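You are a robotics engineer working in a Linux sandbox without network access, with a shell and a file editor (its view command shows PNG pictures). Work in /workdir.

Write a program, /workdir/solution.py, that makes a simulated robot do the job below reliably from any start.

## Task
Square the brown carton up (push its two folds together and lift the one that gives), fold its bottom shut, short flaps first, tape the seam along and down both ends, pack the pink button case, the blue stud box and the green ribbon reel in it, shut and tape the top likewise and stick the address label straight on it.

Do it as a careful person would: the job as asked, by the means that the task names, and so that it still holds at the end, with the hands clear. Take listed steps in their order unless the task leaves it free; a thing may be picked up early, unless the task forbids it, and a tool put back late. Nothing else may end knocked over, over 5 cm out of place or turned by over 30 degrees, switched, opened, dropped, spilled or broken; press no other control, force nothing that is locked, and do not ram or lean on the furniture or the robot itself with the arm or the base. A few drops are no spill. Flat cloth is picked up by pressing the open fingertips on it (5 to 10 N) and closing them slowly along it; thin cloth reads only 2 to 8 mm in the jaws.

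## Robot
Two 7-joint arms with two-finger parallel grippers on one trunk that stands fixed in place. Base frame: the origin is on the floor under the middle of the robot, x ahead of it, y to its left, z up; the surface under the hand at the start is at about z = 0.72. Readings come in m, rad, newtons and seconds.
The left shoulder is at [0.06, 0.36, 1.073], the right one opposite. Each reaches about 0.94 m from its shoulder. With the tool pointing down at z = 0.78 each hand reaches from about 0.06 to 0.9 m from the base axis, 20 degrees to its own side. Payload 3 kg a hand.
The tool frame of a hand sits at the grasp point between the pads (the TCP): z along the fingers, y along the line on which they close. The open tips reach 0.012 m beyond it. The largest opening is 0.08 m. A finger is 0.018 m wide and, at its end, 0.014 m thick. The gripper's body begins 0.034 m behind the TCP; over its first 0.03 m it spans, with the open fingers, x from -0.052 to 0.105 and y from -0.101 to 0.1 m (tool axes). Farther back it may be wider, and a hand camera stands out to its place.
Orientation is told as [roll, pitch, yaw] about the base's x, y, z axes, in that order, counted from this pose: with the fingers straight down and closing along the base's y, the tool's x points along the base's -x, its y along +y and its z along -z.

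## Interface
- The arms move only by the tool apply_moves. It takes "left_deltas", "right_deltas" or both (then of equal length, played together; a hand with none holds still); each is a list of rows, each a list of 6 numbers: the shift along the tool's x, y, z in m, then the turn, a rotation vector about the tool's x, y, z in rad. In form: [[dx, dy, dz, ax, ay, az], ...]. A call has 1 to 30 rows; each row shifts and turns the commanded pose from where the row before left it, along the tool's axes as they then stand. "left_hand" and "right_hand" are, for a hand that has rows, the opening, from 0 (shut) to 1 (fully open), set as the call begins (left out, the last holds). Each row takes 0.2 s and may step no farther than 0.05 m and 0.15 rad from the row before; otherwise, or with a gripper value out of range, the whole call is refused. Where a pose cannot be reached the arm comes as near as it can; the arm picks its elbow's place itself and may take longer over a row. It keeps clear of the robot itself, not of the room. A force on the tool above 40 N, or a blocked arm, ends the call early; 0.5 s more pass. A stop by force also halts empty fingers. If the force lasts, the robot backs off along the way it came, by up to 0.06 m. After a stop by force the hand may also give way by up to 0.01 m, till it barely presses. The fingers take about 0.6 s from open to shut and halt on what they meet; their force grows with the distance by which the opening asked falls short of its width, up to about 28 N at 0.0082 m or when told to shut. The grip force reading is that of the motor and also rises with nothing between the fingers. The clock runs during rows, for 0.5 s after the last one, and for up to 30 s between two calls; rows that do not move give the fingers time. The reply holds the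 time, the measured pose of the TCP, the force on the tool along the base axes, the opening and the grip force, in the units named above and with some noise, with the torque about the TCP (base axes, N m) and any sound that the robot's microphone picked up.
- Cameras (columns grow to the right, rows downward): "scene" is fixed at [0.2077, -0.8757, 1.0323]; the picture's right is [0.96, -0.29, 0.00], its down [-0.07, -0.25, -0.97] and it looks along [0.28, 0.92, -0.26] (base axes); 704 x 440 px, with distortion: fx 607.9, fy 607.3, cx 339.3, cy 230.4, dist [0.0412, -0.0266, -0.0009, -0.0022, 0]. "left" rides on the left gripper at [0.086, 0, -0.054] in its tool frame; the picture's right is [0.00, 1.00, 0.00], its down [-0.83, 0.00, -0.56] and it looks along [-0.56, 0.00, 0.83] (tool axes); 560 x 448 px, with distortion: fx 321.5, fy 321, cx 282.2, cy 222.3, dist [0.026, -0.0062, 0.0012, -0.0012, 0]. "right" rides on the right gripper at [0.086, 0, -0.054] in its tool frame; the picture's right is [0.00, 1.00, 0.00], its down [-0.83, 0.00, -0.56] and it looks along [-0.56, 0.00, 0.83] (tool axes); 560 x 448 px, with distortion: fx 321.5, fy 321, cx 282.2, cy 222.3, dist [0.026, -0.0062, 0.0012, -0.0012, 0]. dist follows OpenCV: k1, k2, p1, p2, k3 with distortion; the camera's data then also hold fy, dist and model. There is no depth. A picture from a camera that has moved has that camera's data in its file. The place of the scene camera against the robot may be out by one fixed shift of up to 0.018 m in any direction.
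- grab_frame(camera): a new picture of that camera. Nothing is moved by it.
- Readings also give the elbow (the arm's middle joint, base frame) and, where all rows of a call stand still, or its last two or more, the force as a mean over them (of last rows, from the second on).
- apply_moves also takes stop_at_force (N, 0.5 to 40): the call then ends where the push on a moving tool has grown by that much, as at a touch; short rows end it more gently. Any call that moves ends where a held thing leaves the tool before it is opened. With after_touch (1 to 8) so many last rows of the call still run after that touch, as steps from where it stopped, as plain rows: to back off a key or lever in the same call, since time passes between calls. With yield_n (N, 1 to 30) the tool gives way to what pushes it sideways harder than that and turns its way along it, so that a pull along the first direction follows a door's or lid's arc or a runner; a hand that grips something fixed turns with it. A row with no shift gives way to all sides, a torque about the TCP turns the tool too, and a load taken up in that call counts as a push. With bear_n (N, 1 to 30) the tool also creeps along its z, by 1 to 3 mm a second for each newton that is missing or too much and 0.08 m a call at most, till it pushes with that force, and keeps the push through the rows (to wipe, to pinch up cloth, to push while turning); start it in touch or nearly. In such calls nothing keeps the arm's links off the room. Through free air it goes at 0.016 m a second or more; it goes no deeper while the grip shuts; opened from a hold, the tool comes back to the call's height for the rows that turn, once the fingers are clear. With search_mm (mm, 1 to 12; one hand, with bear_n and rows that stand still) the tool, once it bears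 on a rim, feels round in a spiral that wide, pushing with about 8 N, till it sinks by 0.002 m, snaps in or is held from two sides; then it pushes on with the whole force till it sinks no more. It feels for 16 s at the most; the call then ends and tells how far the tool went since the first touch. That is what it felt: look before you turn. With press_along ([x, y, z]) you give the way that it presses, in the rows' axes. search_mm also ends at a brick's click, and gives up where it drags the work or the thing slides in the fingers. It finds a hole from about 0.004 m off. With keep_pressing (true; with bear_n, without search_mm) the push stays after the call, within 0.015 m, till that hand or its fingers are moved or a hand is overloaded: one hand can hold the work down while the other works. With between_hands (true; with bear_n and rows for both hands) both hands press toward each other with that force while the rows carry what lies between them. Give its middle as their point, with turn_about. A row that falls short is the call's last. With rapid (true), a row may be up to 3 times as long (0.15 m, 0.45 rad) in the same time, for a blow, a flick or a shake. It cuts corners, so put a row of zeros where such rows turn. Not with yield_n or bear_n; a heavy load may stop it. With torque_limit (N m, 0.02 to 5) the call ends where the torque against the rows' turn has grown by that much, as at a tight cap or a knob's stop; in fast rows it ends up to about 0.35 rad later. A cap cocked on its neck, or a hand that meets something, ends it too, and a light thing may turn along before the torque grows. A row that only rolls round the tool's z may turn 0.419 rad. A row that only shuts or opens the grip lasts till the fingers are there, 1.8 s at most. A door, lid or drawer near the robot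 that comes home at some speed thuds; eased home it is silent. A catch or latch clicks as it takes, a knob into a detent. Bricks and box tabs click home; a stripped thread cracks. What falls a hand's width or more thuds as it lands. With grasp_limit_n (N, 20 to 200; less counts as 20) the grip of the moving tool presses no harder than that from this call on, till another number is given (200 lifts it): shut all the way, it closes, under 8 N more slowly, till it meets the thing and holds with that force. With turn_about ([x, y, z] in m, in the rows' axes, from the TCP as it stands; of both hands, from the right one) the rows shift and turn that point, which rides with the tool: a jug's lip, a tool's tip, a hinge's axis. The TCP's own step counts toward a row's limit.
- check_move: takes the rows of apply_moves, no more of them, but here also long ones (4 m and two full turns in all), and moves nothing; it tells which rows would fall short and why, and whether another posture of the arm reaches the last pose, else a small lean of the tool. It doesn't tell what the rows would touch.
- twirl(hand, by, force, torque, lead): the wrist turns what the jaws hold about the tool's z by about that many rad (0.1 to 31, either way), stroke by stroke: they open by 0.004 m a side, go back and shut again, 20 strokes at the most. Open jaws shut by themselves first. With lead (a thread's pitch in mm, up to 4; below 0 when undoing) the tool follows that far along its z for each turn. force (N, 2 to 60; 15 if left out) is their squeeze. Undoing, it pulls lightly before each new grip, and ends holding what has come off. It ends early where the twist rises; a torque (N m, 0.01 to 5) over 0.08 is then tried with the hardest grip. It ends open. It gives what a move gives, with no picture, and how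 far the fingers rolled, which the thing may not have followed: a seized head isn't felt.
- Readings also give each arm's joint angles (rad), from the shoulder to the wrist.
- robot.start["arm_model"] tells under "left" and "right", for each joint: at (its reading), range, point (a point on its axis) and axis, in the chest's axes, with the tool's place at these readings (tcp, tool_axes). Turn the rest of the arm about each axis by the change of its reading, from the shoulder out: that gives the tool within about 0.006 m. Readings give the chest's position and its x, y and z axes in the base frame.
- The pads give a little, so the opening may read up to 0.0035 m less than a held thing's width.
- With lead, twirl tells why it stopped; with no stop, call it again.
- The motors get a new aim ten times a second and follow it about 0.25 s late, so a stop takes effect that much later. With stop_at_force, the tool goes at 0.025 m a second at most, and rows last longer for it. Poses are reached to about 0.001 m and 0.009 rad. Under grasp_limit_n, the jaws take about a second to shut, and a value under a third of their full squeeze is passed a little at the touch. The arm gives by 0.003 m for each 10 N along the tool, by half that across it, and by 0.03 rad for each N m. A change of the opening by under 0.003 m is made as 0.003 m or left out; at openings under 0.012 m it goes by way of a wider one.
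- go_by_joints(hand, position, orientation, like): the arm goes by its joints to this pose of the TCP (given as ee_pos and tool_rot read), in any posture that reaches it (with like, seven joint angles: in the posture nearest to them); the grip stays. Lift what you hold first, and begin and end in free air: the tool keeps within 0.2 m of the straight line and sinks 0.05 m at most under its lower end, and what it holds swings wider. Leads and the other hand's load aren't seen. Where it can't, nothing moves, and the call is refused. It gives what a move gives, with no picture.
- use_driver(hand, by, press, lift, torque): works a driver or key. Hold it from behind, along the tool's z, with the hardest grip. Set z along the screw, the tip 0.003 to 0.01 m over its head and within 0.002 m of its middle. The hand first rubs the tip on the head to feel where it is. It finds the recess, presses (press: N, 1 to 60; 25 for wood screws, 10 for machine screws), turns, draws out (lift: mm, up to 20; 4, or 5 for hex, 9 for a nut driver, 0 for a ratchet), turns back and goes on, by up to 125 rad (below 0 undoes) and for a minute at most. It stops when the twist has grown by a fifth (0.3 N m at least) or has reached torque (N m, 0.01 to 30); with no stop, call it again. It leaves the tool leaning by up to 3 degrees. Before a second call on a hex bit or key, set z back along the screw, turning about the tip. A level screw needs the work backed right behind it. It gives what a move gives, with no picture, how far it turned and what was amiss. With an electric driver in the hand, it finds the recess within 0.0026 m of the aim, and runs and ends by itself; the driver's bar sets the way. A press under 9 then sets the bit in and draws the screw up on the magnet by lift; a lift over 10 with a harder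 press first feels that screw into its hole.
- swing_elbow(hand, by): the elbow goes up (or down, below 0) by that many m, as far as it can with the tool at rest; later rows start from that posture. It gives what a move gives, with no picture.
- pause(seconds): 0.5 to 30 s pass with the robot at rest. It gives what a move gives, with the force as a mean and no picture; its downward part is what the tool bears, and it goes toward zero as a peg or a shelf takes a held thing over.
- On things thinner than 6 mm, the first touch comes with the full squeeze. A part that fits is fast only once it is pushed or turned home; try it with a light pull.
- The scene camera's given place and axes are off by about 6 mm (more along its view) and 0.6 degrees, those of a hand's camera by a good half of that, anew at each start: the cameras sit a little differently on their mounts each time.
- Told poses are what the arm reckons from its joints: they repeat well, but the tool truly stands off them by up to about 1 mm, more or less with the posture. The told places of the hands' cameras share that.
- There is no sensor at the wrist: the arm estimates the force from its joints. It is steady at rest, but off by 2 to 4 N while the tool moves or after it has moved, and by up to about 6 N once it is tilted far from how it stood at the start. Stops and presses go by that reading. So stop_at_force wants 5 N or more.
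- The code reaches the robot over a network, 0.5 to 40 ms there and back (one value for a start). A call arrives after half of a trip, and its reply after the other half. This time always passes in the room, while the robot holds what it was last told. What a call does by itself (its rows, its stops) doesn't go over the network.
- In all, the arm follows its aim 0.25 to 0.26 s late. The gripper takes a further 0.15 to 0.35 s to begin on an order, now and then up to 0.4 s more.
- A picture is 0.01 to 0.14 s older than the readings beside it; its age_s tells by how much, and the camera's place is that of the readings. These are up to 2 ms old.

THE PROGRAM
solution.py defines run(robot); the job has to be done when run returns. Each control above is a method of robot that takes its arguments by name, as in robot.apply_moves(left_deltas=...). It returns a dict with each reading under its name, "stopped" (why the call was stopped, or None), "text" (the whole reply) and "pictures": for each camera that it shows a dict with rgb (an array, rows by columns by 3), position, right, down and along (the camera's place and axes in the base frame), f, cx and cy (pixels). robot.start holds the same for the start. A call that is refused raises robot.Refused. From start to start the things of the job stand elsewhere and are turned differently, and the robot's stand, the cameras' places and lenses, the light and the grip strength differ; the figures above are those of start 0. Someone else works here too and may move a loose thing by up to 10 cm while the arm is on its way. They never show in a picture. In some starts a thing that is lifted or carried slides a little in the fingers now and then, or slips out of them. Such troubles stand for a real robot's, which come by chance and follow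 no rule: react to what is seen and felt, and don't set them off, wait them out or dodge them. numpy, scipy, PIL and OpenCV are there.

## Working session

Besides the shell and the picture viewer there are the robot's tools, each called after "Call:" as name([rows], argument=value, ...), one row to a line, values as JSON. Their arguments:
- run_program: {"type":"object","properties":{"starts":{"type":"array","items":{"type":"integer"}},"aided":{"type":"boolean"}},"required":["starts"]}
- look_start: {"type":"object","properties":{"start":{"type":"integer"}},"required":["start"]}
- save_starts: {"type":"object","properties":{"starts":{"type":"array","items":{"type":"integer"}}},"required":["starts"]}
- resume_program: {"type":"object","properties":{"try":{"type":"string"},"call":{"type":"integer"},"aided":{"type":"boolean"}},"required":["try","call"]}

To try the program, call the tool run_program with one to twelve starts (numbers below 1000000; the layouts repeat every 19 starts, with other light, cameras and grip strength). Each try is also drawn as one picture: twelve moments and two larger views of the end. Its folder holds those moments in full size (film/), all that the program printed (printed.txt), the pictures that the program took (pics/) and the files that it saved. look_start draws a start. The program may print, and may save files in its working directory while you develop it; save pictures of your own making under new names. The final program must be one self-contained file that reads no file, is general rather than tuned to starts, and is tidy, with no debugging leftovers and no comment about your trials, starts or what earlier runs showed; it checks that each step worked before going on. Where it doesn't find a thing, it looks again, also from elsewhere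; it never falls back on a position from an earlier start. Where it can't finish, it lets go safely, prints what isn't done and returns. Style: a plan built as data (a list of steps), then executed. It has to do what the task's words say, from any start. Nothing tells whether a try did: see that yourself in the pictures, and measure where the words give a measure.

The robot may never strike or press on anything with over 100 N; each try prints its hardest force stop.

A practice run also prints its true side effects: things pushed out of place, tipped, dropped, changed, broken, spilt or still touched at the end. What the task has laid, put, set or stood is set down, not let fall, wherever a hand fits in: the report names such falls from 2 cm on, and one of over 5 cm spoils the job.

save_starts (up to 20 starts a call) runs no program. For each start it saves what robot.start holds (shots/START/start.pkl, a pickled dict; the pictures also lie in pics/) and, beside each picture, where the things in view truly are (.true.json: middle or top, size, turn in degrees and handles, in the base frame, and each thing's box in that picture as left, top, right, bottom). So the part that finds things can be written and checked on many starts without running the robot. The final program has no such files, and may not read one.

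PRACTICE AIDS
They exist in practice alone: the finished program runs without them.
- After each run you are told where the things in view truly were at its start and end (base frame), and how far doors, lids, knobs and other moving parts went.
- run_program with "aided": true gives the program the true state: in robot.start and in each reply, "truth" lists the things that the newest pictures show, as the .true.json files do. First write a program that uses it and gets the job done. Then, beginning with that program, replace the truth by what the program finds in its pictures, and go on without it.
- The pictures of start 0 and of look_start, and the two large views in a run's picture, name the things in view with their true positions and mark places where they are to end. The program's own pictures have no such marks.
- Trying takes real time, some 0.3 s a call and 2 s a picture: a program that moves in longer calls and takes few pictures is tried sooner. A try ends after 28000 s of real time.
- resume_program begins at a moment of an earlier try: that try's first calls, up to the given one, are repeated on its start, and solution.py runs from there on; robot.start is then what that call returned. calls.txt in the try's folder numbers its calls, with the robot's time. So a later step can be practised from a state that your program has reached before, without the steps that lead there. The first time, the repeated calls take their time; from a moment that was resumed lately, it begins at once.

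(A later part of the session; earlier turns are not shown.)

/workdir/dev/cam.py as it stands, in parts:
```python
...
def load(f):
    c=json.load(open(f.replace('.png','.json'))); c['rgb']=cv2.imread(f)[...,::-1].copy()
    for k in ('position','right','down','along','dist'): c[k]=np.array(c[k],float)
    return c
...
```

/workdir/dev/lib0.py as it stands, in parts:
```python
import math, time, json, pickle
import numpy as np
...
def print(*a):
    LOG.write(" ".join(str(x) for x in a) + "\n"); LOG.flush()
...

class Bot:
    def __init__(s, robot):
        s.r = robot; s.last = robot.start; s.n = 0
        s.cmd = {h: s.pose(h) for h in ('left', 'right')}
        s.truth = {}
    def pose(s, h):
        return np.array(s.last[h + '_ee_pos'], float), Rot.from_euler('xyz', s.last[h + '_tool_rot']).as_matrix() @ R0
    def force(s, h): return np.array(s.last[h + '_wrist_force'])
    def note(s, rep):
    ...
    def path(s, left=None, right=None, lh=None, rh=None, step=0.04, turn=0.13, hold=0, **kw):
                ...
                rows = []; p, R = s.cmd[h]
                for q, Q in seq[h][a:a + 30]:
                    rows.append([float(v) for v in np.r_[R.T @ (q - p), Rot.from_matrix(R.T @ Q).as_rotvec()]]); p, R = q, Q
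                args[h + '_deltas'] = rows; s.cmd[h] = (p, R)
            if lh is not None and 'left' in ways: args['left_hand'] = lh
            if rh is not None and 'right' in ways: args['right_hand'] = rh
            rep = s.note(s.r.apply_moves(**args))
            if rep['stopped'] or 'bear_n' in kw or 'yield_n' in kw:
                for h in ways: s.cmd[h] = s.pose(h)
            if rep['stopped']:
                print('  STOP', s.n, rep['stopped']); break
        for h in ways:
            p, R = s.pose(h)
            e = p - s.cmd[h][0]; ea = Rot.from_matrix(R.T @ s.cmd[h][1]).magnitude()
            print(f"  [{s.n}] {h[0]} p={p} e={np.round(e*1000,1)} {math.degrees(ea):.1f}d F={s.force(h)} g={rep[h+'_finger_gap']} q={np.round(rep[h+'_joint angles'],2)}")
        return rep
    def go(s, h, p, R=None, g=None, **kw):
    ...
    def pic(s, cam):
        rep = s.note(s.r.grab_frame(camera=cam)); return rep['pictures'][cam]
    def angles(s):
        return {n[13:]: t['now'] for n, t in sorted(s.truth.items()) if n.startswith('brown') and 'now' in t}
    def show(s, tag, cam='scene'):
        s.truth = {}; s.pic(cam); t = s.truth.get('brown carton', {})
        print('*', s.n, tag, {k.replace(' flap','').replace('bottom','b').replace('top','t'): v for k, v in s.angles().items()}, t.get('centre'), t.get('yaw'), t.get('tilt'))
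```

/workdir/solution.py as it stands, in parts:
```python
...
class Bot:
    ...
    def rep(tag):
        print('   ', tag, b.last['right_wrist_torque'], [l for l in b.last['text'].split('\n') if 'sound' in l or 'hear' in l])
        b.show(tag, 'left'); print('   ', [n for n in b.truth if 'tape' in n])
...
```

```bash
cd /workdir; cut -c1-200 runs/012_start8/log.txt; ls runs/012_start8/pics; cat dev/mont.py; python3 dev/mont.py /tmp/m.png 3 0.9 runs/012_start8/pics/*_left.png
```

```text
  [1] l p=[0.4506 0.2499 1.0002] e=[ 0.6 -0.1  0.2] 0.1d F=[ 1.  -2.7 -1.4] g=0.08 q=[ 0.27 -0.35 -0.07  2.66  0.32  0.81 -1.59]
  [2] l p=[0.3802 0.1231 0.8899] e=[ 0.2  0.2 -0.3] 0.2d F=[-0.7 -1.8 -1. ] g=0.08 q=[ 0.54 -0.11  0.12  2.79  0.65  0.36 -1.51]
  [3] r p=[ 0.3753 -0.0057  0.9751] e=[-0.6 -0.2  0.1] 0.3d F=[ 3.   3.3 -1.5] g=0.0218 q=[ 0.56  0.08 -0.1   2.68  1.96  1.42  0.18]
    over [-0.05, -0.31, 0.12] []
* 4 over {'back b': 0.0, 'back t': 0.0, 'back wall': 178.0, 'front b': 0.0, 'front t': 0.0, 'left b': 0.0, 'left t': 0.0, 'left wall': 2.0} [0.363, -0.041, 0.722] -88.0 0
    ['red tape gun']
  [5] r p=[ 0.3755 -0.0055  0.9348] e=[-0.4 -0.  -0.2] 0.3d F=[ 3.4  2.3 -1.1] g=0.0218 q=[ 0.55  0.21 -0.1   2.64  1.97  1.48  0.1 ]
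  [6] r p=[ 0.3757 -0.0049  0.9281] e=[-0.2  0.6  3.6] 0.3d F=[2.3 3.5 8.6] g=0.0218 q=[ 0.55  0.24 -0.09  2.63  1.97  1.48  0.08]
    press [-0.46, -0.04, 0.31] []
* 7 press {'back b': 0.0, 'back t': 0.0, 'back wall': 178.0, 'front b': 0.0, 'front t': 0.0, 'left b': 0.0, 'left t': 0.0, 'left wall': 2.0} [0.363, -0.041, 0.722] -88.0 0
    ['red tape gun']
  [8] r p=[ 0.3517 -0.006   0.9281] e=[0.8 0.4 3.6] 0.5d F=[5.9 3.7 8.4] g=0.0218 q=[ 0.56  0.2  -0.08  2.7   2.    1.48  0.04]
    drag [-0.24, -0.38, 0.23] []
* 9 drag {'back b': 0.0, 'back t': 0.0, 'back wall': 178.0, 'front b': 0.0, 'front t': 0.0, 'left b': 0.0, 'left t': 0.0, 'left wall': 2.0} [0.363, -0.041, 0.722] -88.0 0
    ['red tape gun']
  [10] r p=[ 0.3014 -0.0079  0.9278] e=[0.5 0.4 3.3] 0.5d F=[4.2 3.3 9.6] g=0.0218 q=[ 0.58  0.13 -0.03  2.82  2.07  1.48 -0.01]
    drag [-0.6, -0.25, 0.25] []
* 11 drag {'back b': 0.0, 'back t': 0.0, 'back wall': 178.0, 'front b': 0.1, 'front t': 0.0, 'left b': 0.3, 'left t': 0.0, 'left wall': 2.0} [0.363, -0.041, 0.722] -88.0 0
    ['red tape gun']
  [12] r p=[ 0.3003 -0.0086  0.9651] e=[-0.6 -0.3  0.1] 0.3d F=[ 2.9  3.4 -1.1] g=0.0218 q=[ 0.59 -0.03 -0.02  2.86  2.07  1.42  0.1 ]
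    lift [-0.26, -0.08, 0.13] []
* 13 lift {'back b': 0.0, 'back t': 0.0, 'back wall': 178.0, 'front b': 0.0, 'front t': 0.0, 'left b': 0.4, 'left t': 0.0, 'left wall': 2.0} [0.363, -0.041, 0.722] -88.0 0
    ['red tape gun']
015_right.json
015_right.png
020_left.json
020_left.png
024_left.json
024_left.png
026_left.json
026_left.png
029_left.json
029_left.png
031_left.json
031_left.png
import sys,cv2,numpy as np
# mont.py out cols scale files...
out,cols,sc=sys.argv[1],int(sys.argv[2]),float(sys.argv[3])
ims=[]
for f in sys.argv[4:]:
    im=cv2.imread(f); im=cv2.resize(im,None,fx=sc,fy=sc,interpolation=cv2.INTER_CUBIC if sc>1 else cv2.INTER_AREA)
    cv2.putText(im,f.split('/')[-1],(4,14),0,0.5,(0,255,255),1); ims.append(im)
h=max(i.shape[0] for i in ims); w=max(i.shape[1] for i in ims)
n=-(-len(ims)//cols)
M=np.zeros((n*h,cols*w,3),np.uint8)
for k,i in enumerate(ims): M[k//cols*h:k//cols*h+i.shape[0],k%cols*w:k%cols*w+i.shape[1]]=i
cv2.imwrite(out,M)
```

View /tmp/m.png

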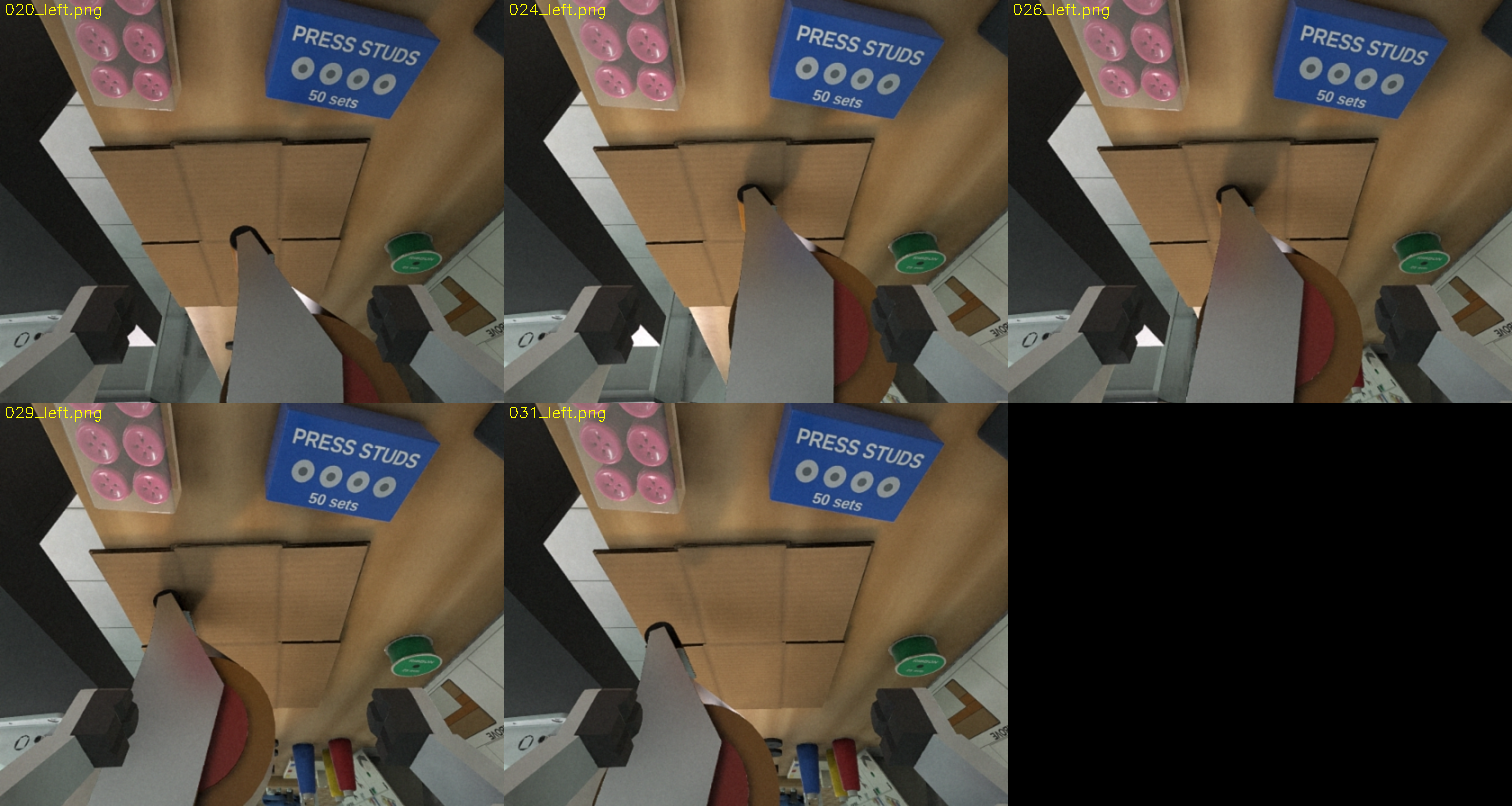

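```bash
cd /workdir; for r in 007 008 009; do echo $r; cut -c1-200 runs/${r}_start8/calls.txt | tr '\n' ';'; echo; cut -c1-190 runs/${r}_start8/log.txt | tail -32; done; python3 -c "
import pickle
s=pickle.load(open('shots/8/start.pkl','rb')); print(s['arm_model'])"
```

```text
007
1 3.1 s apply_moves;2 4.8 s apply_moves;3 6.1 s apply_moves;4 8.0 s apply_moves;5 8.1 s grab_frame;6 9.2 s apply_moves;7 9.2 s grab_frame;8 10.3 s apply_moves;9 10.3 s grab_frame;10 11.8 s apply_moves;11 11.8 s grab_frame;12 14.0 s apply_moves;13 14.0 s grab_frame;14 15.9 s apply_moves;15 17.2 s apply_moves;16 19.1 s apply_moves;17 20.4 s apply_moves;18 20.4 s grab_frame;19 21.6 s apply_moves;20 21.6 s grab_frame;21 22.7 s apply_moves;22 22.7 s grab_frame;23 24.2 s apply_moves;24 24.2 s grab_frame;25 26.3 s apply_moves;26 26.3 s grab_frame;
  [6] r p=[ 0.3724 -0.2972  0.7382] e=[-0.1 -9.   0.7] 0.8d F=[  2.5 -24.3   0.4] g=0.048 q=[0.21 0.39 0.13 2.7  1.52 0.14 0.34]
* 7 0.003 {'back b': 0.0, 'back t': 0.0, 'back wall': 178.0, 'front b': 0.1, 'front t': 0.0, 'left b': 0.0, 'left t': 0.0, 'left wall': 2.0} [0.363, -0.042, 0.723] -88.0 1
  [8] l p=[0.3592 0.0724 0.7333] e=[0.2 8.9 2. ] 0.8d F=[ 1.5 23.   9.1] g=0.048 q=[ 0.53  0.49  0.22  2.64  0.18 -0.07 -0.99]
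  [8] r p=[ 0.3723 -0.2968  0.7414] e=[-0.2 -8.7  0.9] 0.8d F=[  1.1 -25.9   0.6] g=0.048 q=[0.21 0.37 0.13 2.71 1.5  0.14 0.37]
* 9 0.006 {'back b': 0.0, 'back t': 0.0, 'back wall': 178.0, 'front b': 0.1, 'front t': 0.0, 'left b': 0.0, 'left t': 0.0, 'left wall': 2.0} [0.363, -0.042, 0.724] -88.0 1
  [10] l p=[0.3592 0.0725 0.7333] e=[0.2 9.  2. ] 0.7d F=[ 1.2 22.9  9.7] g=0.048 q=[ 0.53  0.5   0.22  2.64  0.18 -0.07 -0.99]
  [10] r p=[ 0.3723 -0.2967  0.7468] e=[-0.2 -9.   0.3] 0.9d F=[  1.9 -27.2   0. ] g=0.048 q=[0.22 0.35 0.13 2.73 1.45 0.14 0.42]
* 11 0.012 {'back b': 0.0, 'back t': 0.0, 'back wall': 178.0, 'front b': 0.1, 'front t': 0.0, 'left b': 0.0, 'left t': 0.0, 'left wall': 2.0} [0.363, -0.042, 0.726] -88.0 2
  [12] l p=[0.3592 0.0726 0.7333] e=[0.2 9.1 2. ] 0.8d F=[ 1.1 23.7  9.9] g=0.048 q=[ 0.53  0.49  0.22  2.64  0.18 -0.07 -0.99]
  [12] r p=[ 0.3724 -0.2959  0.7588] e=[-0.  -9.7  0.3] 0.9d F=[  1.7 -29.    1.4] g=0.048 q=[0.23 0.29 0.11 2.76 1.35 0.16 0.52]
* 13 0.024 {'back b': 0.0, 'back t': 0.0, 'back wall': 178.0, 'front b': 0.1, 'front t': 0.0, 'left b': 0.0, 'left t': 0.0, 'left wall': 2.0} [0.363, -0.042, 0.729] -88.0 4
  [14] l p=[0.3592 0.0727 0.7333] e=[0.2 9.2 2. ] 0.8d F=[ 1.6 23.3  9.3] g=0.048 q=[ 0.53  0.49  0.22  2.64  0.18 -0.07 -0.99]
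  [14] r p=[ 0.3725 -0.2969  0.7351] e=[ 0.  -8.7  0.6] 0.8d F=[  1.4 -24.8   0.2] g=0.048 q=[0.2  0.4  0.14 2.69 1.56 0.13 0.31]
  [15] l p=[0.3579 0.0787 0.7334] e=[-0.4 -2.2  2.1] 0.2d F=[ 0.5 -6.8  3.7] g=0.048 q=[ 0.47  0.5   0.26  2.66  0.17 -0.1  -1.01]
  [15] r p=[ 0.3731 -0.3039  0.7349] e=[-0.   0.1 -0.1] 0.2d F=[0.7 1.3 0.6] g=0.048 q=[0.11 0.38 0.1  2.7  1.55 0.3  0.2 ]
  [16] l p=[0.3593 0.0739 0.7334] e=[0.5 5.2 2.1] 0.5d F=[ 0.2 11.5  8.8] g=0.048 q=[ 0.52  0.5   0.23  2.64  0.18 -0.08 -0.99]
  [16] r p=[ 0.3732 -0.2977  0.7356] e=[ 0.5 -4.7  0.6] 0.6d F=[  1.2 -14.4   0.7] g=0.048 q=[0.12 0.38 0.12 2.69 1.57 0.29 0.21]
  [17] l p=[0.3593 0.0735 0.7334] e=[ 0.3 10.   2.1] 0.8d F=[-0.1 25.6 11.7] g=0.048 q=[ 0.53  0.49  0.22  2.64  0.18 -0.07 -0.99]
  [17] r p=[ 0.3733 -0.2977  0.7353] e=[ 0.8 -8.7  0.3] 1.0d F=[  2.3 -25.7   0.5] g=0.048 q=[0.13 0.38 0.12 2.69 1.57 0.28 0.21]
* 18 push {'back b': 0.0, 'back t': 0.0, 'back wall': 178.0, 'front b': 0.1, 'front t': 0.0, 'left b': 0.0, 'left t': 0.0, 'left wall': 2.0} [0.363, -0.041, 0.722] -88.0 0
  [19] l p=[0.3593 0.0735 0.7333] e=[ 0.3 10.   2. ] 0.8d F=[-0.3 25.6 11.7] g=0.048 q=[ 0.53  0.49  0.22  2.64  0.18 -0.07 -0.99]
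  [19] r p=[ 0.3726 -0.2977  0.7386] e=[ 0.1 -8.7  0.6] 1.1d F=[  2.3 -28.   -0.3] g=0.048 q=[0.13 0.37 0.12 2.7  1.56 0.28 0.22]
* 20 0.003 {'back b': 0.0, 'back t': 0.0, 'back wall': 177.3, 'front b': 0.1, 'front t': 0.0, 'left b': 0.0, 'left t': 0.0, 'left wall': 2.7} [0.363, -0.041, 0.722] -88.0 0
  [21] l p=[0.3593 0.0735 0.7333] e=[ 0.3 10.   2. ] 0.8d F=[ 0.  25.4 11.2] g=0.048 q=[ 0.53  0.49  0.22  2.64  0.18 -0.07 -0.99]
  [21] r p=[ 0.3731 -0.2976  0.7417] e=[ 0.6 -8.7  0.7] 1.0d F=[  2.3 -28.1   1.3] g=0.048 q=[0.13 0.35 0.12 2.71 1.54 0.28 0.24]
* 22 0.006 {'back b': 0.0, 'back t': 0.0, 'back wall': 175.9, 'front b': 0.1, 'front t': 0.0, 'left b': 0.0, 'left t': 0.0, 'left wall': 4.1} [0.364, -0.041, 0.722] -88.0 0
  [23] l p=[0.3593 0.0735 0.7333] e=[ 0.3 10.   2. ] 0.8d F=[ 0.2 25.5 11.4] g=0.048 q=[ 0.53  0.49  0.22  2.64  0.18 -0.07 -0.99]
  [23] r p=[ 0.373  -0.2969  0.7479] e=[ 0.5 -8.4  0.9] 1.0d F=[  3.2 -28.6   2. ] g=0.048 q=[0.13 0.33 0.12 2.72 1.51 0.29 0.27]
* 24 0.012 {'back b': 0.0, 'back t': 0.0, 'back wall': 173.4, 'front b': 0.1, 'front t': 0.0, 'left b': 0.0, 'left t': 0.0, 'left wall': 6.6} [0.363, -0.041, 0.722] -88.0 0
  [25] l p=[0.3593 0.0735 0.7333] e=[ 0.3 10.   2. ] 0.8d F=[ 0.  25.3 11.3] g=0.048 q=[ 0.53  0.49  0.22  2.64  0.18 -0.07 -0.99]
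  [25] r p=[ 0.3732 -0.2948  0.7598] e=[ 0.8 -7.8  0.8] 0.9d F=[  3.9 -25.1   4.8] g=0.048 q=[0.14 0.28 0.11 2.75 1.44 0.3  0.35]
* 26 0.024 {'back b': 0.0, 'back t': 0.0, 'back wall': 168.7, 'front b': 0.1, 'front t': 0.0, 'left b': 0.0, 'left t': 0.0, 'left wall': 11.3} [0.363, -0.041, 0.722] -88.0 0
008
1 3.1 s apply_moves;2 4.8 s apply_moves;3 6.1 s apply_moves;4 8.0 s apply_moves;5 8.1 s grab_frame;6 9.2 s apply_moves;7 9.2 s grab_frame;8 10.3 s apply_moves;9 10.3 s grab_frame;10 11.8 s apply_moves;11 11.8 s grab_frame;12 14.0 s apply_moves;13 14.0 s grab_frame;14 15.9 s apply_moves;15 17.2 s apply_moves;16 19.1 s apply_moves;17 20.4 s apply_moves;18 20.4 s grab_frame;19 21.6 s apply_moves;20 21.6 s grab_frame;21 22.7 s apply_moves;22 22.7 s grab_frame;23 24.2 s apply_moves;24 24.2 s grab_frame;25 26.3 s apply_moves;26 27.6 s apply_moves;27 27.6 s grab_frame;28 29.0 s apply_moves;29 29.0 s grab_frame;30 30.2 s apply_moves;31 30.2 s grab_frame;32 32.9 s apply_moves;33 32.9 s grab_frame;34 35.5 s apply_moves;35 35.5 s grab_frame;36 35.5 s grab_frame;37 35.5 s grab_frame;38 37.4 s apply_moves;39 37.4 s grab_frame;40 39.4 s apply_moves;41 39.4 s grab_frame;42 41.3 s apply_moves;43 41.3 s grab_frame;44 43.2 s apply_moves;45 43.2 s grab_frame;46 44.9 s apply_moves;47 45.0 s grab_frame;48 50.5 s pause;49 50.5 s grab_frame;
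  [1] l p=[0.359  0.0733 0.7333] e=[ 0.3  2.8 -0.3] 0.5d F=[-0.2 32.1 11. ] g=0.048 q=[ 0.52  0.5   0.23  2.64  0.18 -0.08 -0.99]
  [1] r p=[ 0.3734 -0.2921  0.77  ] e=[ 0.9 -3.5  2.3] 0.3d F=[  1.1 -36.6   7.4] g=0.048 q=[0.14 0.23 0.11 2.77 1.39 0.32 0.41]
* 2 15 {'back b': 0.0, 'back t': 0.0, 'back wall': 164.2, 'front b': 0.1, 'front t': 0.0, 'left b': 0.0, 'left t': 0.0, 'left wall': 15.8} [0.363, -0.041, 0.722] -88.0 0
  [3] l p=[0.3589 0.0734 0.7334] e=[ 0.3  0.9 -0.2] 0.3d F=[-0.2 29.   9.7] g=0.048 q=[ 0.51  0.5   0.23  2.64  0.17 -0.08 -0.99]
  [3] r p=[ 0.373  -0.2887  0.7816] e=[ 0.5 -1.7  2.4] 0.2d F=[  1.6 -28.8   8.4] g=0.048 q=[0.15 0.18 0.11 2.8  1.33 0.33 0.48]
* 4 20 {'back b': 0.0, 'back t': 0.0, 'back wall': 159.2, 'front b': 0.1, 'front t': 0.0, 'left b': 0.0, 'left t': 0.0, 'left wall': 20.8} [0.363, -0.041, 0.722] -88.0 0
  STOP 5 stopped in row 4 (right hand): the force on the tool passed its limit at 41 N (the readings are from after the stop); the commanded pose is now the measured one
  [5] l p=[0.3587 0.0757 0.7335] e=[0. 0. 0.] 0.0d F=[0.2 4.1 1.4] g=0.048 q=[ 0.51  0.49  0.23  2.65  0.17 -0.08 -0.99]
  [5] r p=[ 0.3738 -0.2866  0.789 ] e=[0. 0. 0.] 0.0d F=[ 1.6 -6.8  0.7] g=0.048 q=[0.16 0.15 0.11 2.81 1.29 0.33 0.54]
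* 6 30 {'back b': 0.0, 'back t': 0.0, 'back wall': 160.1, 'front b': 0.1, 'front t': 0.0, 'left b': 0.0, 'left t': 0.0, 'left wall': 19.9} [0.363, -0.039, 0.725] -88.0 2
  [7] l p=[0.359  0.0775 0.7334] e=[ 0.4  3.  -0.2] 0.2d F=[-0.9 11.9  3.4] g=0.048 q=[ 0.49  0.5   0.24  2.65  0.16 -0.09 -1.  ]
  [7] r p=[ 0.373  -0.2638  0.8191] e=[ 1.6 -4.8  3.8] 0.3d F=[  1.7 -21.1  14. ] g=0.048 q=[0.2  0.03 0.13 2.86 1.15 0.36 0.75]
* 8 40 {'back b': 0.0, 'back t': 0.0, 'back wall': 141.4, 'front b': 0.1, 'front t': 0.0, 'left b': 0.0, 'left t': 0.0, 'left wall': 38.7} [0.363, -0.038, 0.722] -88.0 0
  [9] l p=[0.3588 0.0784 0.7336] e=[ 0.2  3.9 -0. ] 0.3d F=[-0.3 14.3  3.3] g=0.048 q=[ 0.49  0.49  0.24  2.65  0.16 -0.08 -1.  ]
  [9] r p=[ 0.372  -0.2379  0.8439] e=[ 1.5 -2.9  5.7] 0.1d F=[  2.7 -17.7  19.4] g=0.048 q=[ 0.22 -0.07  0.16  2.88  1.06  0.39  0.92]
* 10 55 {'back b': 0.0, 'back t': 0.0, 'back wall': 126.5, 'front b': 0.1, 'front t': 0.1, 'left b': 0.0, 'left t': 0.0, 'left wall': 53.5} [0.363, -0.038, 0.722] -88.0 0
  [13] r p=[ 0.3729 -0.2554  0.8285] e=[ 1.8 -3.1  4.9] 0.4d F=[  1.9 -17.   16.5] g=0.048 q=[ 0.2  -0.01  0.14  2.87  1.12  0.38  0.8 ]
* 14 45 {'back b': 0.0, 'back t': 0.0, 'back wall': 136.2, 'front b': 0.1, 'front t': 0.1, 'left b': 0.0, 'left t': 0.0, 'left wall': 43.8, 'right b': -0.0} [0.363, -0.038, 0.722] -88.0 0
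  [15] r p=[ 0.3728 -0.2706  0.8093] e=[ 1.1 -3.7  3. ] 0.3d F=[  1.9 -16.8  12.8] g=0.048 q=[0.18 0.07 0.12 2.85 1.21 0.35 0.67]
* 16 35 {'back b': 0.0, 'back t': 0.0, 'back wall': 146.4, 'front b': 0.1, 'front t': 0.1, 'left b': 0.0, 'left t': 0.0, 'left wall': 33.6, 'right b': -0.0} [0.363, -0.037, 0.722] -88.0 0
  [17] r p=[ 0.3734 -0.2813  0.7891] e=[ 1.3 -3.1  2.5] 0.2d F=[  2.  -15.    7.3] g=0.048 q=[0.16 0.16 0.12 2.81 1.3  0.33 0.54]
* 18 25 {'back b': 0.0, 'back t': 0.0, 'back wall': 155.9, 'front b': 0.1, 'front t': 0.1, 'left b': 0.0, 'left t': 0.0, 'left wall': 24.1, 'right b': -0.0} [0.363, -0.037, 0.722] -88.0 0
  [19] r p=[ 0.3732 -0.289   0.7669] e=[ 0.8 -3.   1.6] 0.2d F=[  2.2 -13.7   4.4] g=0.048 q=[0.14 0.25 0.12 2.76 1.41 0.31 0.4 ]
* 20 15 {'back b': 0.0, 'back t': 0.0, 'back wall': 165.6, 'front b': 0.1, 'front t': 0.1, 'left b': 0.0, 'left t': 0.0, 'left wall': 14.4, 'right b': -0.0} [0.363, -0.037, 0.722] -88.0 0
  [21] r p=[ 0.3727 -0.314   0.7653] e=[ 0.3  2.  -0. ] 0.3d F=[1.4 2.2 0.4] g=0.048 q=[0.1  0.25 0.07 2.77 1.36 0.34 0.37]
* 22 released {'back b': 0.0, 'back t': 0.0, 'back wall': 166.1, 'front b': 0.1, 'front t': 0.1, 'left b': 0.0, 'left t': 0.0, 'left wall': 13.9, 'right b': -0.0} [0.364, -0.043, 0.722] -88.
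* 24 later {'back b': 0.0, 'back t': 0.0, 'back wall': 166.1, 'front b': 0.1, 'front t': 0.1, 'left b': 0.0, 'left t': 0.0, 'left wall': 13.9, 'right b': -0.0} [0.364, -0.043, 0.722] -88.0 0
009
1 3.1 s apply_moves;2 4.8 s apply_moves;3 6.1 s apply_moves;4 8.0 s apply_moves;5 8.1 s grab_frame;6 9.2 s apply_moves;7 9.2 s grab_frame;8 10.3 s apply_moves;9 10.3 s grab_frame;10 11.8 s apply_moves;11 11.8 s grab_frame;12 14.0 s apply_moves;13 14.0 s grab_frame;14 15.9 s apply_moves;15 17.2 s apply_moves;16 19.1 s apply_moves;17 20.4 s apply_moves;18 20.4 s grab_frame;19 21.6 s apply_moves;20 21.6 s grab_frame;21 22.7 s apply_moves;22 22.7 s grab_frame;23 24.2 s apply_moves;24 24.2 s grab_frame;25 26.3 s apply_moves;26 27.6 s apply_moves;27 27.6 s grab_frame;28 29.2 s apply_moves;29 29.2 s grab_frame;30 31.3 s apply_moves;31 31.3 s grab_frame;32 34.0 s apply_moves;33 34.0 s grab_frame;34 36.4 s apply_moves;35 36.4 s grab_frame;36 37.3 s apply_moves;37 37.3 s grab_frame;38 42.8 s pause;39 42.8 s grab_frame;40 42.8 s grab_frame;41 42.9 s grab_frame;
  [1] l p=[0.3589 0.0735 0.7334] e=[ 0.4 -3.  -1.2] 0.2d F=[ 2.5 19.8  8.1] g=0.048 q=[ 0.49  0.5   0.25  2.64  0.17 -0.09 -1.  ]
  [1] r p=[ 0.3732 -0.2926  0.768 ] e=[ 0.6 -0.9  0.6] 0.1d F=[  1.7 -30.2   3.7] g=0.048 q=[0.14 0.24 0.11 2.77 1.4  0.32 0.4 ]
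* 2 15 {'back b': 0.0, 'back t': 0.0, 'back wall': 165.0, 'front b': 0.1, 'front t': 0.0, 'left b': 0.0, 'left t': 0.0, 'left wall': 15.0} [0.363, -0.041, 0.722] -88.0 0
  [3] l p=[0.3589 0.0736 0.7334] e=[ 0.4 -2.9 -1.2] 0.2d F=[ 2.7 19.9  7.7] g=0.048 q=[ 0.49  0.5   0.25  2.64  0.17 -0.09 -1.  ]
  [3] r p=[ 0.3732 -0.2894  0.7804] e=[0.6 0.5 0.8] 0.2d F=[  0.9 -21.6   5.3] g=0.048 q=[0.15 0.19 0.11 2.79 1.34 0.33 0.47]
* 4 20 {'back b': 0.0, 'back t': 0.0, 'back wall': 159.7, 'front b': 0.1, 'front t': 0.0, 'left b': 0.0, 'left t': 0.0, 'left wall': 20.3} [0.364, -0.041, 0.722] -88.0 0
  [5] l p=[0.3588 0.0734 0.7334] e=[ 0.3 -3.1 -1.2] 0.3d F=[ 2.3 19.1  7.7] g=0.048 q=[ 0.49  0.5   0.25  2.64  0.17 -0.09 -1.  ]
  [5] r p=[ 0.3727 -0.2782  0.8041] e=[0.5 2.3 1.9] 0.4d F=[  2.6 -18.8   9.4] g=0.048 q=[0.17 0.09 0.11 2.84 1.23 0.36 0.62]
* 6 30 {'back b': 0.0, 'back t': 0.0, 'back wall': 148.8, 'front b': 0.1, 'front t': 0.0, 'left b': 0.0, 'left t': 0.0, 'left wall': 31.2} [0.364, -0.042, 0.722] -88.0 0
  [7] l p=[0.3588 0.0733 0.7334] e=[ 0.3 -3.2 -1.2] 0.4d F=[ 1.8 18.9  7.2] g=0.048 q=[ 0.49  0.5   0.25  2.64  0.17 -0.09 -1.  ]
  [7] r p=[ 0.3721 -0.2545  0.8346] e=[0.8 3.6 3.2] 0.6d F=[  1.7 -13.4  10.9] g=0.048 q=[ 0.2  -0.04  0.13  2.88  1.09  0.39  0.82]
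* 8 45 {'back b': 0.0, 'back t': 0.0, 'back wall': 132.7, 'front b': 0.1, 'front t': 0.0, 'left b': 0.0, 'left t': 0.0, 'left wall': 47.4} [0.364, -0.042, 0.722] -88.0 0
  [9] l p=[0.3584 0.0725 0.7338] e=[-0.1 -4.  -0.8] 1.5d F=[-1.6 16.3  7.7] g=0.048 q=[ 0.44  0.51  0.29  2.65  0.16 -0.11 -1.  ]
  [9] r p=[ 0.3707 -0.2293  0.8543] e=[0.3 3.8 3. ] 0.7d F=[  3.7 -11.5   7.7] g=0.048 q=[ 0.23 -0.11  0.18  2.89  1.03  0.42  0.96]
* 10 58 {'back b': 0.0, 'back t': 0.0, 'back wall': 118.8, 'front b': 0.1, 'front t': 0.0, 'left b': 0.0, 'left t': 0.0, 'left wall': 61.2} [0.363, -0.045, 0.722] -87.0 0
  [11] r p=[ 0.3709 -0.2611  0.8622] e=[-0.8  6.6  0.3] 0.9d F=[ 1.3 -1.2 -0.3] g=0.048 q=[ 0.16 -0.17  0.12  2.92  0.93  0.47  0.96]
* 12 released {'back b': 0.0, 'back t': 0.0, 'back wall': 141.8, 'front b': 0.1, 'front t': 0.0, 'left b': 0.0, 'left t': 0.0, 'left wall': 38.2} [0.363, -0.048, 0.736] -88.0 8
* 14 later {'back b': 0.0, 'back t': 0.0, 'back wall': 141.8, 'front b': 0.1, 'front t': 0.0, 'left b': 0.0, 'left t': 0.0, 'left wall': 38.2} [0.363, -0.048, 0.736] -88.0 8
{'left': {'at': [0.07749, 0.11781, -0.01379, 2.12127, 0.00105, 0.90111, 0.06336], 'range': [[-2.86234, 2.86234], [-1.72788, 1.72788], [-2.86234, 2.86234], [0.10472, 3.03687], [-2.86234, 2.86234], [-0.57596, 3.12414], [-3.64774, 2.07694]], 'point': [[0.06, 0.36, 0.0], [0.06, 0.36, 0.0], [0.097, 0.3571, 0.3138], [0.1788, 0.3519, 0.3041], [0.5306, 0.3297, 0.1309], [0.5306, 0.3297, 0.1309], [0.6186, 0.3242, 0.024]], 'axis': [[0.0, 0.0, -1.0], [0.0775, 0.997, 0.0], [-0.1172, 0.0091, -0.9931], [0.0638, 0.998, 0.0016], [-0.7833, 0.0491, 0.6197], [0.0632, 0.998, 0.0008], [-0.0015, -0.0007, 1.0]], 'slides': [False, False, False, False, False, False, False], 'tcp': [0.6187, 0.3243, -0.076], 'tool_axes': [[-1.0, -0.0001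, -0.0015], [-0.0001, 1.0, 0.0007], [0.0015, 0.0007, -1.0]]}, 'right': {'at': [0.32498, -0.08029, 0.08639, 2.31605, 0.00908, 0.90443, 0.40596], 'range': [[-2.86234, 2.86234], [-1.72788, 1.72788], [-2.86234, 2.86234], [0.10472, 3.03687], [-2.86234, 2.86234], [-0.57596, 3.12414], [-3.64774, 2.07694]], 'point': [[0.06, -0.36, 0.0], [0.06, -0.36, 0.0], [0.036, -0.3681, 0.315], [0.1114, -0.3352, 0.3216], [0.4355, -0.1952, 0.1495], [0.4355, -0.1952, 0.1495], [0.5164, -0.1604, 0.0426]], 'axis': [[0.0, 0.0, 1.0], [-0.3192, 0.9477, 0.0], [-0.076, -0.0256, 0.9968], [-0.3996, 0.9167, -0.0069], [0.7229, 0.3105, -0.6172], [-0.3945, 0.9189, 0.0002], [0.0009, 0.0006, -1.0]], 'slides': [False, False, False, False, False, False, False], 'tcp': [0.5165, -0.1604, -0.0574], 'tool_axes': [[-1.0, 0.0004, -0.0009], [0.0004, 1.0, 0.0006], [0.0009, 0.0006, -1.0]]}}
```

```bash
cd /workdir/dev; cat > kin.py <<'EOF'
import pickle, math, numpy as np
from scipy.spatial.transform import Rotation as Rot
np.set_printoptions(precision=3, suppress=True, linewidth=160)
R0 = np.diag([-1.0, 1.0, -1.0])
def V(*a): return np.array(a, float)
def unit(v):
    v = np.asarray(v, float); return v / np.linalg.norm(v)
def rot(axis, deg): return Rot.from_rotvec(unit(axis) * math.radians(deg)).as_matrix()
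def rpy(r, p, y): return Rot.from_euler('xyz', [r, p, y], degrees=True).as_matrix() @ R0
def frame(z, x):
    z = unit(z); x = unit(np.asarray(x, float) - z * np.dot(x, z))
    return np.column_stack([x, np.cross(z, x), z])
X, Y, Z = np.eye(3)
def rodr(a, t):
    K = np.array([[0, -a[2], a[1]], [a[2], 0, -a[0]], [-a[1], a[0], 0]])
    return np.eye(3) + math.sin(t) * K + (1 - math.cos(t)) * K @ K
class Arm:
    def __init__(s, m, chest=V(0, 0, 1.073)):
        s.at = np.array(m['at']); s.lim = np.array(m['range']); s.pt = np.array(m['point']) + chest
        s.ax = np.array([unit(a) for a in m['axis']]); s.tcp = np.array(m['tcp']) + chest; s.R = np.array(m['tool_axes']).T
    def fk(s, q):
        R = np.eye(3); t = np.zeros(3); P = []; A = []
        for i in range(7):
            P.append(R @ s.pt[i] + t); A.append(R @ s.ax[i])
            Q = rodr(s.ax[i], q[i] - s.at[i]); t = t + R @ (s.pt[i] - Q @ s.pt[i]); R = R @ Q
        return R @ s.tcp + t, R @ s.R, np.array(P), np.array(A)
    def ik(s, p, R, q, it=60, center=0.0):
        q = np.array(q, float)
        for _ in range(it):
            c, C, P, A = s.fk(q)
            e = np.r_[p - c, 0.3 * Rot.from_matrix(R @ C.T).as_rotvec()]
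            J = np.vstack([np.cross(A, c - P).T, 0.3 * A.T])
            Ji = J.T @ np.linalg.inv(J @ J.T + 1e-4 * np.eye(6))
            d = Ji @ e
            if center:
                mid = s.lim.mean(1); half = (s.lim[:, 1] - s.lim[:, 0]) / 2; g = -((q - mid) / half) ** 5
                d = d + center * (g - Ji @ J @ g)
            elif np.linalg.norm(e) < 1e-4: break
            m = np.abs(d).max()
            q = np.clip(q + d * min(1, 0.3 / (m + 1e-9)), s.lim[:, 0], s.lim[:, 1])
        c, C, P, A = s.fk(q)
        return q, np.linalg.norm(np.r_[p - c, 0.3 * Rot.from_matrix(R @ C.T).as_rotvec()])
    def margin(s, q): return min((q - s.lim[:, 0]).min(), (s.lim[:, 1] - q).min())
_m = pickle.load(open('/workdir/shots/8/start.pkl', 'rb'))['arm_model']
ARM = {h: Arm(_m[h]) for h in _m}
HOME = {'left': V(0.4, 0.1, 0.1, 2.4, 0, 0.8, 0.3), 'right': V(0.2, 0.1, 0.0, 2.4, 0, 0.8, 0.2)}
def track(h, poses, q=None, center=0.0, show=True):
    a = ARM[h]; q = HOME[h] if q is None else q; p, R = a.fk(q)[:2]; out = []
    for p2, R2 in poses:
        rv = Rot.from_matrix(R.T @ R2).as_rotvec(); n = int(max(np.linalg.norm(p2 - p) / 0.03, np.linalg.norm(rv) / 0.12)) + 1
        for k in range(1, n + 1): q, e = a.ik(p + (p2 - p) * k / n, R @ Rot.from_rotvec(rv * k / n).as_matrix(), q, it=15, center=center)
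        p, R = p2, R2; P = a.fk(q)[2]; out.append((q, e))
        if show: print(h[0], p, 'q', np.round(q, 2), 'e %.4f m %.2f' % (e, a.margin(q)), 'elbow', P[3], 'wrist', P[5])
    return out
if __name__ == '__main__':
    a = ARM['right']; print(a.fk([0.391, 0.08, -0.302, 2.553, 1.662, 1.546, -0.19])[:2])
    print(ARM['left'].fk([0.321, 0.161, 0.363, 2.525, 1.442, 0.419, -2.246])[0])
    for cen in (0, 0.1):
      for h, sg in (('left', 1), ('right', -1)):
        for t in (50, 90):
            print(h, t, cen)
            ps = [(V(0.47, -0.2 + sg * 0.12, 0.87), rot(Y, ph) @ rot(X, -sg * t) @ rpy(0, 0, -90)) for ph in (0, 45, 90, 45, 0, -45, -90)]
            track(h, ps, center=cen)
EOF
python3 kin.py | cut -c1-150 | head -42
```

```text
(array([ 0.468, -0.12 ,  1.011]), array([[-0.646,  0.763,  0.002],
       [ 0.001, -0.001,  1.   ],
       [ 0.763,  0.646, -0.001]]))
[0.42  0.049 0.866]
left 50 0
l [ 0.47 -0.08  0.87] q [-0.19  0.7   1.03  2.18  1.38  0.13 -2.37] e 0.0000 m 0.70 elbow [0.306 0.335 1.287] wrist [0.408 0.038 1.051]
l [ 0.47 -0.08  0.87] q [-0.09  0.71  0.73  2.01  0.94  0.85 -1.42] e 0.0000 m 1.02 elbow [0.317 0.327 1.272] wrist [0.495 0.087 1.019]
l [ 0.47 -0.08  0.87] q [-0.1   0.99  0.67  1.77  0.95  1.33 -0.88] e 0.0000 m 0.74 elbow [0.363 0.34  1.192] wrist [0.56  0.114 0.938]
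l [ 0.47 -0.08  0.87] q [-0.09  0.71  0.73  2.01  0.94  0.85 -1.42] e 0.0000 m 1.02 elbow [0.316 0.327 1.273] wrist [0.495 0.087 1.019]
l [ 0.47 -0.08  0.87] q [-0.19  0.7   1.03  2.18  1.38  0.13 -2.37] e 0.0000 m 0.70 elbow [0.306 0.335 1.287] wrist [0.408 0.038 1.051]
l [ 0.47 -0.08  0.87] q [ 1.12  0.4  -0.32  2.26  2.74  0.65 -3.65] e 0.0201 m 0.00 elbow [0.169 0.195 1.333] wrist [0.37  0.031 1.038]
l [ 0.47 -0.08  0.87] q [ 2.11  1.1  -1.07  2.45  2.86  1.15 -3.65] e 0.2011 m 0.00 elbow [-0.032  0.066  1.181] wrist [0.277 0.055 0.939]
left 90 0
l [ 0.47 -0.08  0.87] q [ 0.14  0.65  0.41  2.19  1.96  1.21 -2.93] e 0.0000 m 0.72 elbow [0.304 0.293 1.28 ] wrist [0.451 0.127 0.956]
l [ 0.47 -0.08  0.87] q [ 0.08  0.66  0.47  2.19  1.94  1.17 -2.16] e 0.0001 m 0.85 elbow [0.309 0.303 1.277] wrist [0.452 0.127 0.956]
l [ 0.47 -0.08  0.87] q [ 0.02  0.68  0.53  2.19  1.92  1.14 -1.38] e 0.0001 m 0.85 elbow [0.314 0.313 1.273] wrist [0.453 0.127 0.956]
l [ 0.47 -0.08  0.87] q [ 0.08  0.66  0.47  2.19  1.94  1.17 -2.16] e 0.0001 m 0.85 elbow [0.309 0.303 1.277] wrist [0.453 0.127 0.956]
l [ 0.47 -0.08  0.87] q [ 0.14  0.65  0.41  2.19  1.96  1.21 -2.93] e 0.0001 m 0.72 elbow [0.304 0.293 1.28 ] wrist [0.451 0.127 0.956]
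l [ 0.47 -0.08  0.87] q [ 0.25  0.62  0.3   2.2   2.    1.27 -3.65] e 0.0136 m 0.00 elbow [0.294 0.275 1.284] wrist [0.45  0.127 0.956]
l [ 0.47 -0.08  0.87] q [ 1.75  1.27 -1.09  2.32  2.86  2.   -3.65] e 0.0535 m 0.00 elbow [0.076 0.039 1.129] wrist [0.397 0.127 0.922]
right 50 0
r [ 0.47 -0.32  0.87] q [-0.06  0.16 -0.13  2.53  1.09  1.04  0.51] e 0.0000 m 0.51 elbow [ 0.191 -0.379  1.372] wrist [ 0.427 -0.429  1.062]
r [ 0.47 -0.32  0.87] q [-0.06  0.43 -0.16  2.19  0.75  1.52  1.26] e 0.0000 m 0.82 elbow [ 0.264 -0.386  1.327] wrist [ 0.52  -0.461  1.038]
r [ 0.47 -0.32  0.87] q [-0.11  0.77 -0.16  1.85  0.74  2.05  1.83] e 0.0000 m 0.25 elbow [ 0.335 -0.403  1.244] wrist [ 0.586 -0.493  0.955]
r [ 0.47 -0.32  0.87] q [-0.06  0.43 -0.16  2.19  0.75  1.52  1.26] e 0.0000 m 0.82 elbow [ 0.264 -0.386  1.327] wrist [ 0.52  -0.461  1.038]
r [ 0.47 -0.32  0.87] q [-0.07  0.16 -0.12  2.53  1.09  1.04  0.51] e 0.0000 m 0.51 elbow [ 0.191 -0.379  1.372] wrist [ 0.427 -0.429  1.062]
r [ 0.47 -0.32  0.87] q [-0.12  0.12 -0.11  2.71  1.71  1.04 -0.56] e 0.0000 m 0.33 elbow [ 0.177 -0.383  1.377] wrist [ 0.369 -0.431  1.038]
r [ 0.47 -0.32  0.87] q [-0.24  0.38 -0.15  2.71  1.89  1.61 -1.5 ] e 0.0000 m 0.32 elbow [ 0.244 -0.418  1.336] wrist [ 0.332 -0.475  0.958]
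right 90 0
r [ 0.47 -0.32  0.87] q [-0.31  0.55 -0.1   2.31  1.21  1.73  0.25] e 0.0000 m 0.73 elbow [ 0.282 -0.439  1.3  ] wrist [ 0.448 -0.527  0.955]
r [ 0.47 -0.32  0.87] q [-0.26  0.55 -0.15  2.31  1.22  1.75  1.03] e 0.0000 m 0.73 elbow [ 0.285 -0.432  1.299] wrist [ 0.449 -0.527  0.955]
r [ 0.47 -0.32  0.87] q [-0.21  0.56 -0.19  2.3   1.23  1.77  1.81] e 0.0000 m 0.27 elbow [ 0.287 -0.425  1.298] wrist [ 0.449 -0.527  0.955]
r [ 0.47 -0.32  0.87] q [-0.26  0.55 -0.15  2.31  1.22  1.75  1.03] e 0.0000 m 0.73 elbow [ 0.285 -0.432  1.299] wrist [ 0.449 -0.527  0.955]
r [ 0.47 -0.32  0.87] q [-0.3   0.55 -0.1   2.31  1.21  1.73  0.25] e 0.0000 m 0.73 elbow [ 0.282 -0.439  1.3  ] wrist [ 0.448 -0.527  0.955]
r [ 0.47 -0.32  0.87] q [-0.35  0.55 -0.05  2.31  1.19  1.71 -0.53] e 0.0000 m 0.73 elbow [ 0.279 -0.445  1.3  ] wrist [ 0.448 -0.527  0.955]
r [ 0.47 -0.32  0.87] q [-0.4   0.55 -0.    2.31  1.18  1.68 -1.31] e 0.0000 m 0.73 elbow [ 0.276 -0.452  1.3  ] wrist [ 0.447 -0.527  0.955]
left 50 0.1
l [ 0.47 -0.08  0.87] q [-0.03  0.58  0.85  2.17  1.52  0.26 -2.41] e 0.0000 m 0.84 elbow [0.28  0.305 1.308] wrist [0.411 0.037 1.053]
l [ 0.47 -0.08  0.87] q [-0.01  0.67  0.65  2.01  1.    0.89 -1.45] e 0.0000 m 1.03 elbow [0.309 0.313 1.279] wrist [0.497 0.085 1.02 ]
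l [ 0.47 -0.08  0.87] q [-0.02  0.94  0.57  1.76  1.03  1.39 -0.92] e 0.0000 m 0.78 elbow [0.357 0.322 1.202] wrist [0.562 0.113 0.94 ]
l [ 0.47 -0.08  0.87] q [ 0.04  0.65  0.59  2.    1.04  0.92 -1.47] e 0.0000 m 1.03 elbow [0.304 0.305 1.283] wrist [0.497 0.084 1.021]
l [ 0.47 -0.08  0.87] q [ 0.01  0.55  0.8   2.16  1.54  0.29 -2.41] e 0.0000 m 0.87 elbow [0.275 0.299 1.311] wrist [0.411 0.036 1.053]
```

```bash
cd /workdir/dev; python3 - <<'EOF'
s=open('lib0.py').read()
s=s.replace("""    def __init__(s, robot):
        s.r = robot; s.last = robot.start; s.n = 0
        s.cmd = {h: s.pose(h) for h in ('left', 'right')}
        s.truth = {}
""","""    def __init__(s, robot, frm=None):
        s.r = robot; s.last = robot.start; s.n = 0; s.quiet = False
        s.cmd = {h: s.pose(h) for h in ('left', 'right')}
        s.truth = {}; s.hist = {}
        if frm:
            s.hist = pickle.load(open(glob.glob('/workdir/runs/%03d_*/cmds.pkl' % frm[0])[0], 'rb')); s.n = frm[1]
            s.cmd = dict(s.hist[max(k for k in s.hist if k <= s.n)]); s.hist = {k: v for k, v in s.hist.items() if k <= s.n}
    def save(s):
        s.hist[s.n] = dict(s.cmd); pickle.dump(s.hist, open('cmds.pkl', 'wb'))
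""").replace("import math, time, json, pickle","import math, time, json, pickle, glob")
s=s.replace("""            if rep['stopped']:
                print('  STOP', s.n, rep['stopped']); break
        for h in ways:
            p, R = s.pose(h)
            e = p - s.cmd[h][0]; ea = Rot.from_matrix(R.T @ s.cmd[h][1]).magnitude()
            print(f"  [{s.n}] {h[0]} p={p} e={np.round(e*1000,1)} {math.degrees(ea):.1f}d F={s.force(h)} g={rep[h+'_finger_gap']} q={np.round(rep[h+'_joint angles'],2)}")
""","""            s.save()
            if rep['stopped']:
                print('  STOP', s.n, rep['stopped'][:90]); break
        snd = [l for l in rep['text'].split('\\n') if 'sound' in l or 'hear' in l or 'microph' in l]
        if snd: print('  SOUND', snd)
        for h in ways:
            p, R = s.pose(h)
            e = p - s.cmd[h][0]; ea = Rot.from_matrix(R.T @ s.cmd[h][1]).magnitude(); q = np.array(rep[h+'_joint angles'])
            mg = np.minimum(q - LIM[:, 0], LIM[:, 1] - q)
            f = lambda v, k: ' '.join('%.*f' % (k, x) for x in v)
            if not s.quiet or np.linalg.norm(e) > 0.003: print(f"  [{s.n}] {h[0]} p={f(p,3)} e={f(e*1000,1)} {math.degrees(ea):.1f}d F={f(s.force(h),1)} g={rep[h+'_finger_gap']}" + (f" q={f(q,2)}" if mg.min() < 0.2 else ''))
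""")
s=s.replace("s.cmd[h] = s.pose(h)\n        print(f\"  [{s.n}] t=","s.cmd[h] = s.pose(h); s.save()\n        print(f\"  [{s.n}] t=")
s=s.replace("class Bot:","""X, Y, Z = np.eye(3)
LIM = np.array([[-2.862, 2.862], [-1.728, 1.728], [-2.862, 2.862], [0.105, 3.037], [-2.862, 2.862], [-0.576, 3.124], [-3.648, 2.077]])
def tip(p, R, x=0.0, y=0.0): return np.asarray(p, float) - R @ V(x, y, 0.012), R
class Bot:""")
i=s.index("    def show(")
s=s[:i]+"""    def show(s, tag, *cams):
        s.truth = {}
        for c in cams or ('scene',): s.pic(c)
        t = s.truth.get('brown carton', {})
        a = ' '.join('%s=%.0f' % (''.join(w[0] for w in k.replace(' flap', '').split()), v) for k, v in s.angles().items())
        print('*', s.n, tag, a, t.get('centre'), t.get('yaw'), t.get('tilt'), [n for n in s.truth if 'tape' in n and 'gun' not in n])
"""
open('lib1.py','w').write(s)
EOF
cat > e6.py <<'EOF'
def run(robot):
    b = Bot(robot)
    c = V(0.363, -0.041, 0.72); Rc = rot(Z, 2.2)
    W = lambda a, u, z: c + Rc @ V(a, u, z)
    def L(u, z, tilt): return tip(W(0, u, z), Rc @ rot(X, -tilt) @ rpy(0, 0, -90), -0.009)
    def Rr(u, z, tilt): return tip(W(0, u, z), Rc @ rot(X, tilt) @ rpy(0, 0, -90), 0.009)
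    def arc(a, r):
        t = math.radians(a); return Rr(-0.105 - r * math.cos(t), 0.0035 + r * math.sin(t), 20)
    b.path(left=[L(0.115, 0.15, 8), L(0.115, 0.02, 8)], right=[Rr(-0.256, 0.15, 20), Rr(-0.256, 0.02, 20)], lh=0.6, rh=0.6)
    b.path(left=[L(0.115, 0.004, 8)], right=[Rr(-0.256, 0.0084, 20)], step=0.005, hold=1)
    b.path(left=[L(0.097, 0.002, 8)], right=[Rr(-0.237, 0.008, 20)], step=0.004, hold=1)
    b.path(left=[L(0.098, 0.003, 8), L(0.100, 0.003, 8), L(0.103, 0.004, 8), L(0.105, 0.004, 8)], right=[arc(5, 0.133), arc(10, 0.135), arc(20, 0.139), arc(30, 0.140)], step=0.004, hold=1)
    b.show(30, 'right')
    b.path(left=[L(0.104, 0.009, 22)], right=[arc(40, 0.140)], step=0.004, hold=1); b.show(40, 'right')
    for a in (55, 70):
        b.path(left=[L(0.106, 0.009, 22)], right=[arc(a, 0.140)], step=0.006, hold=1); b.show(a, 'right')
    for a in (80, 90, 100, 110):
        t = math.radians(a); sh = 0.078 * (math.cos(t) - math.cos(math.radians(76)))
        b.path(right=[Rr(-0.105 - 0.14 * math.cos(t) + sh, 0.0035 + 0.139 * math.sin(t), 20)], step=0.004, hold=1); b.show(a, 'right', 'scene')
        print(b.force('left'))
EOF
cat lib1.py e6.py > ../solution.py
```

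```text
(no output)
```

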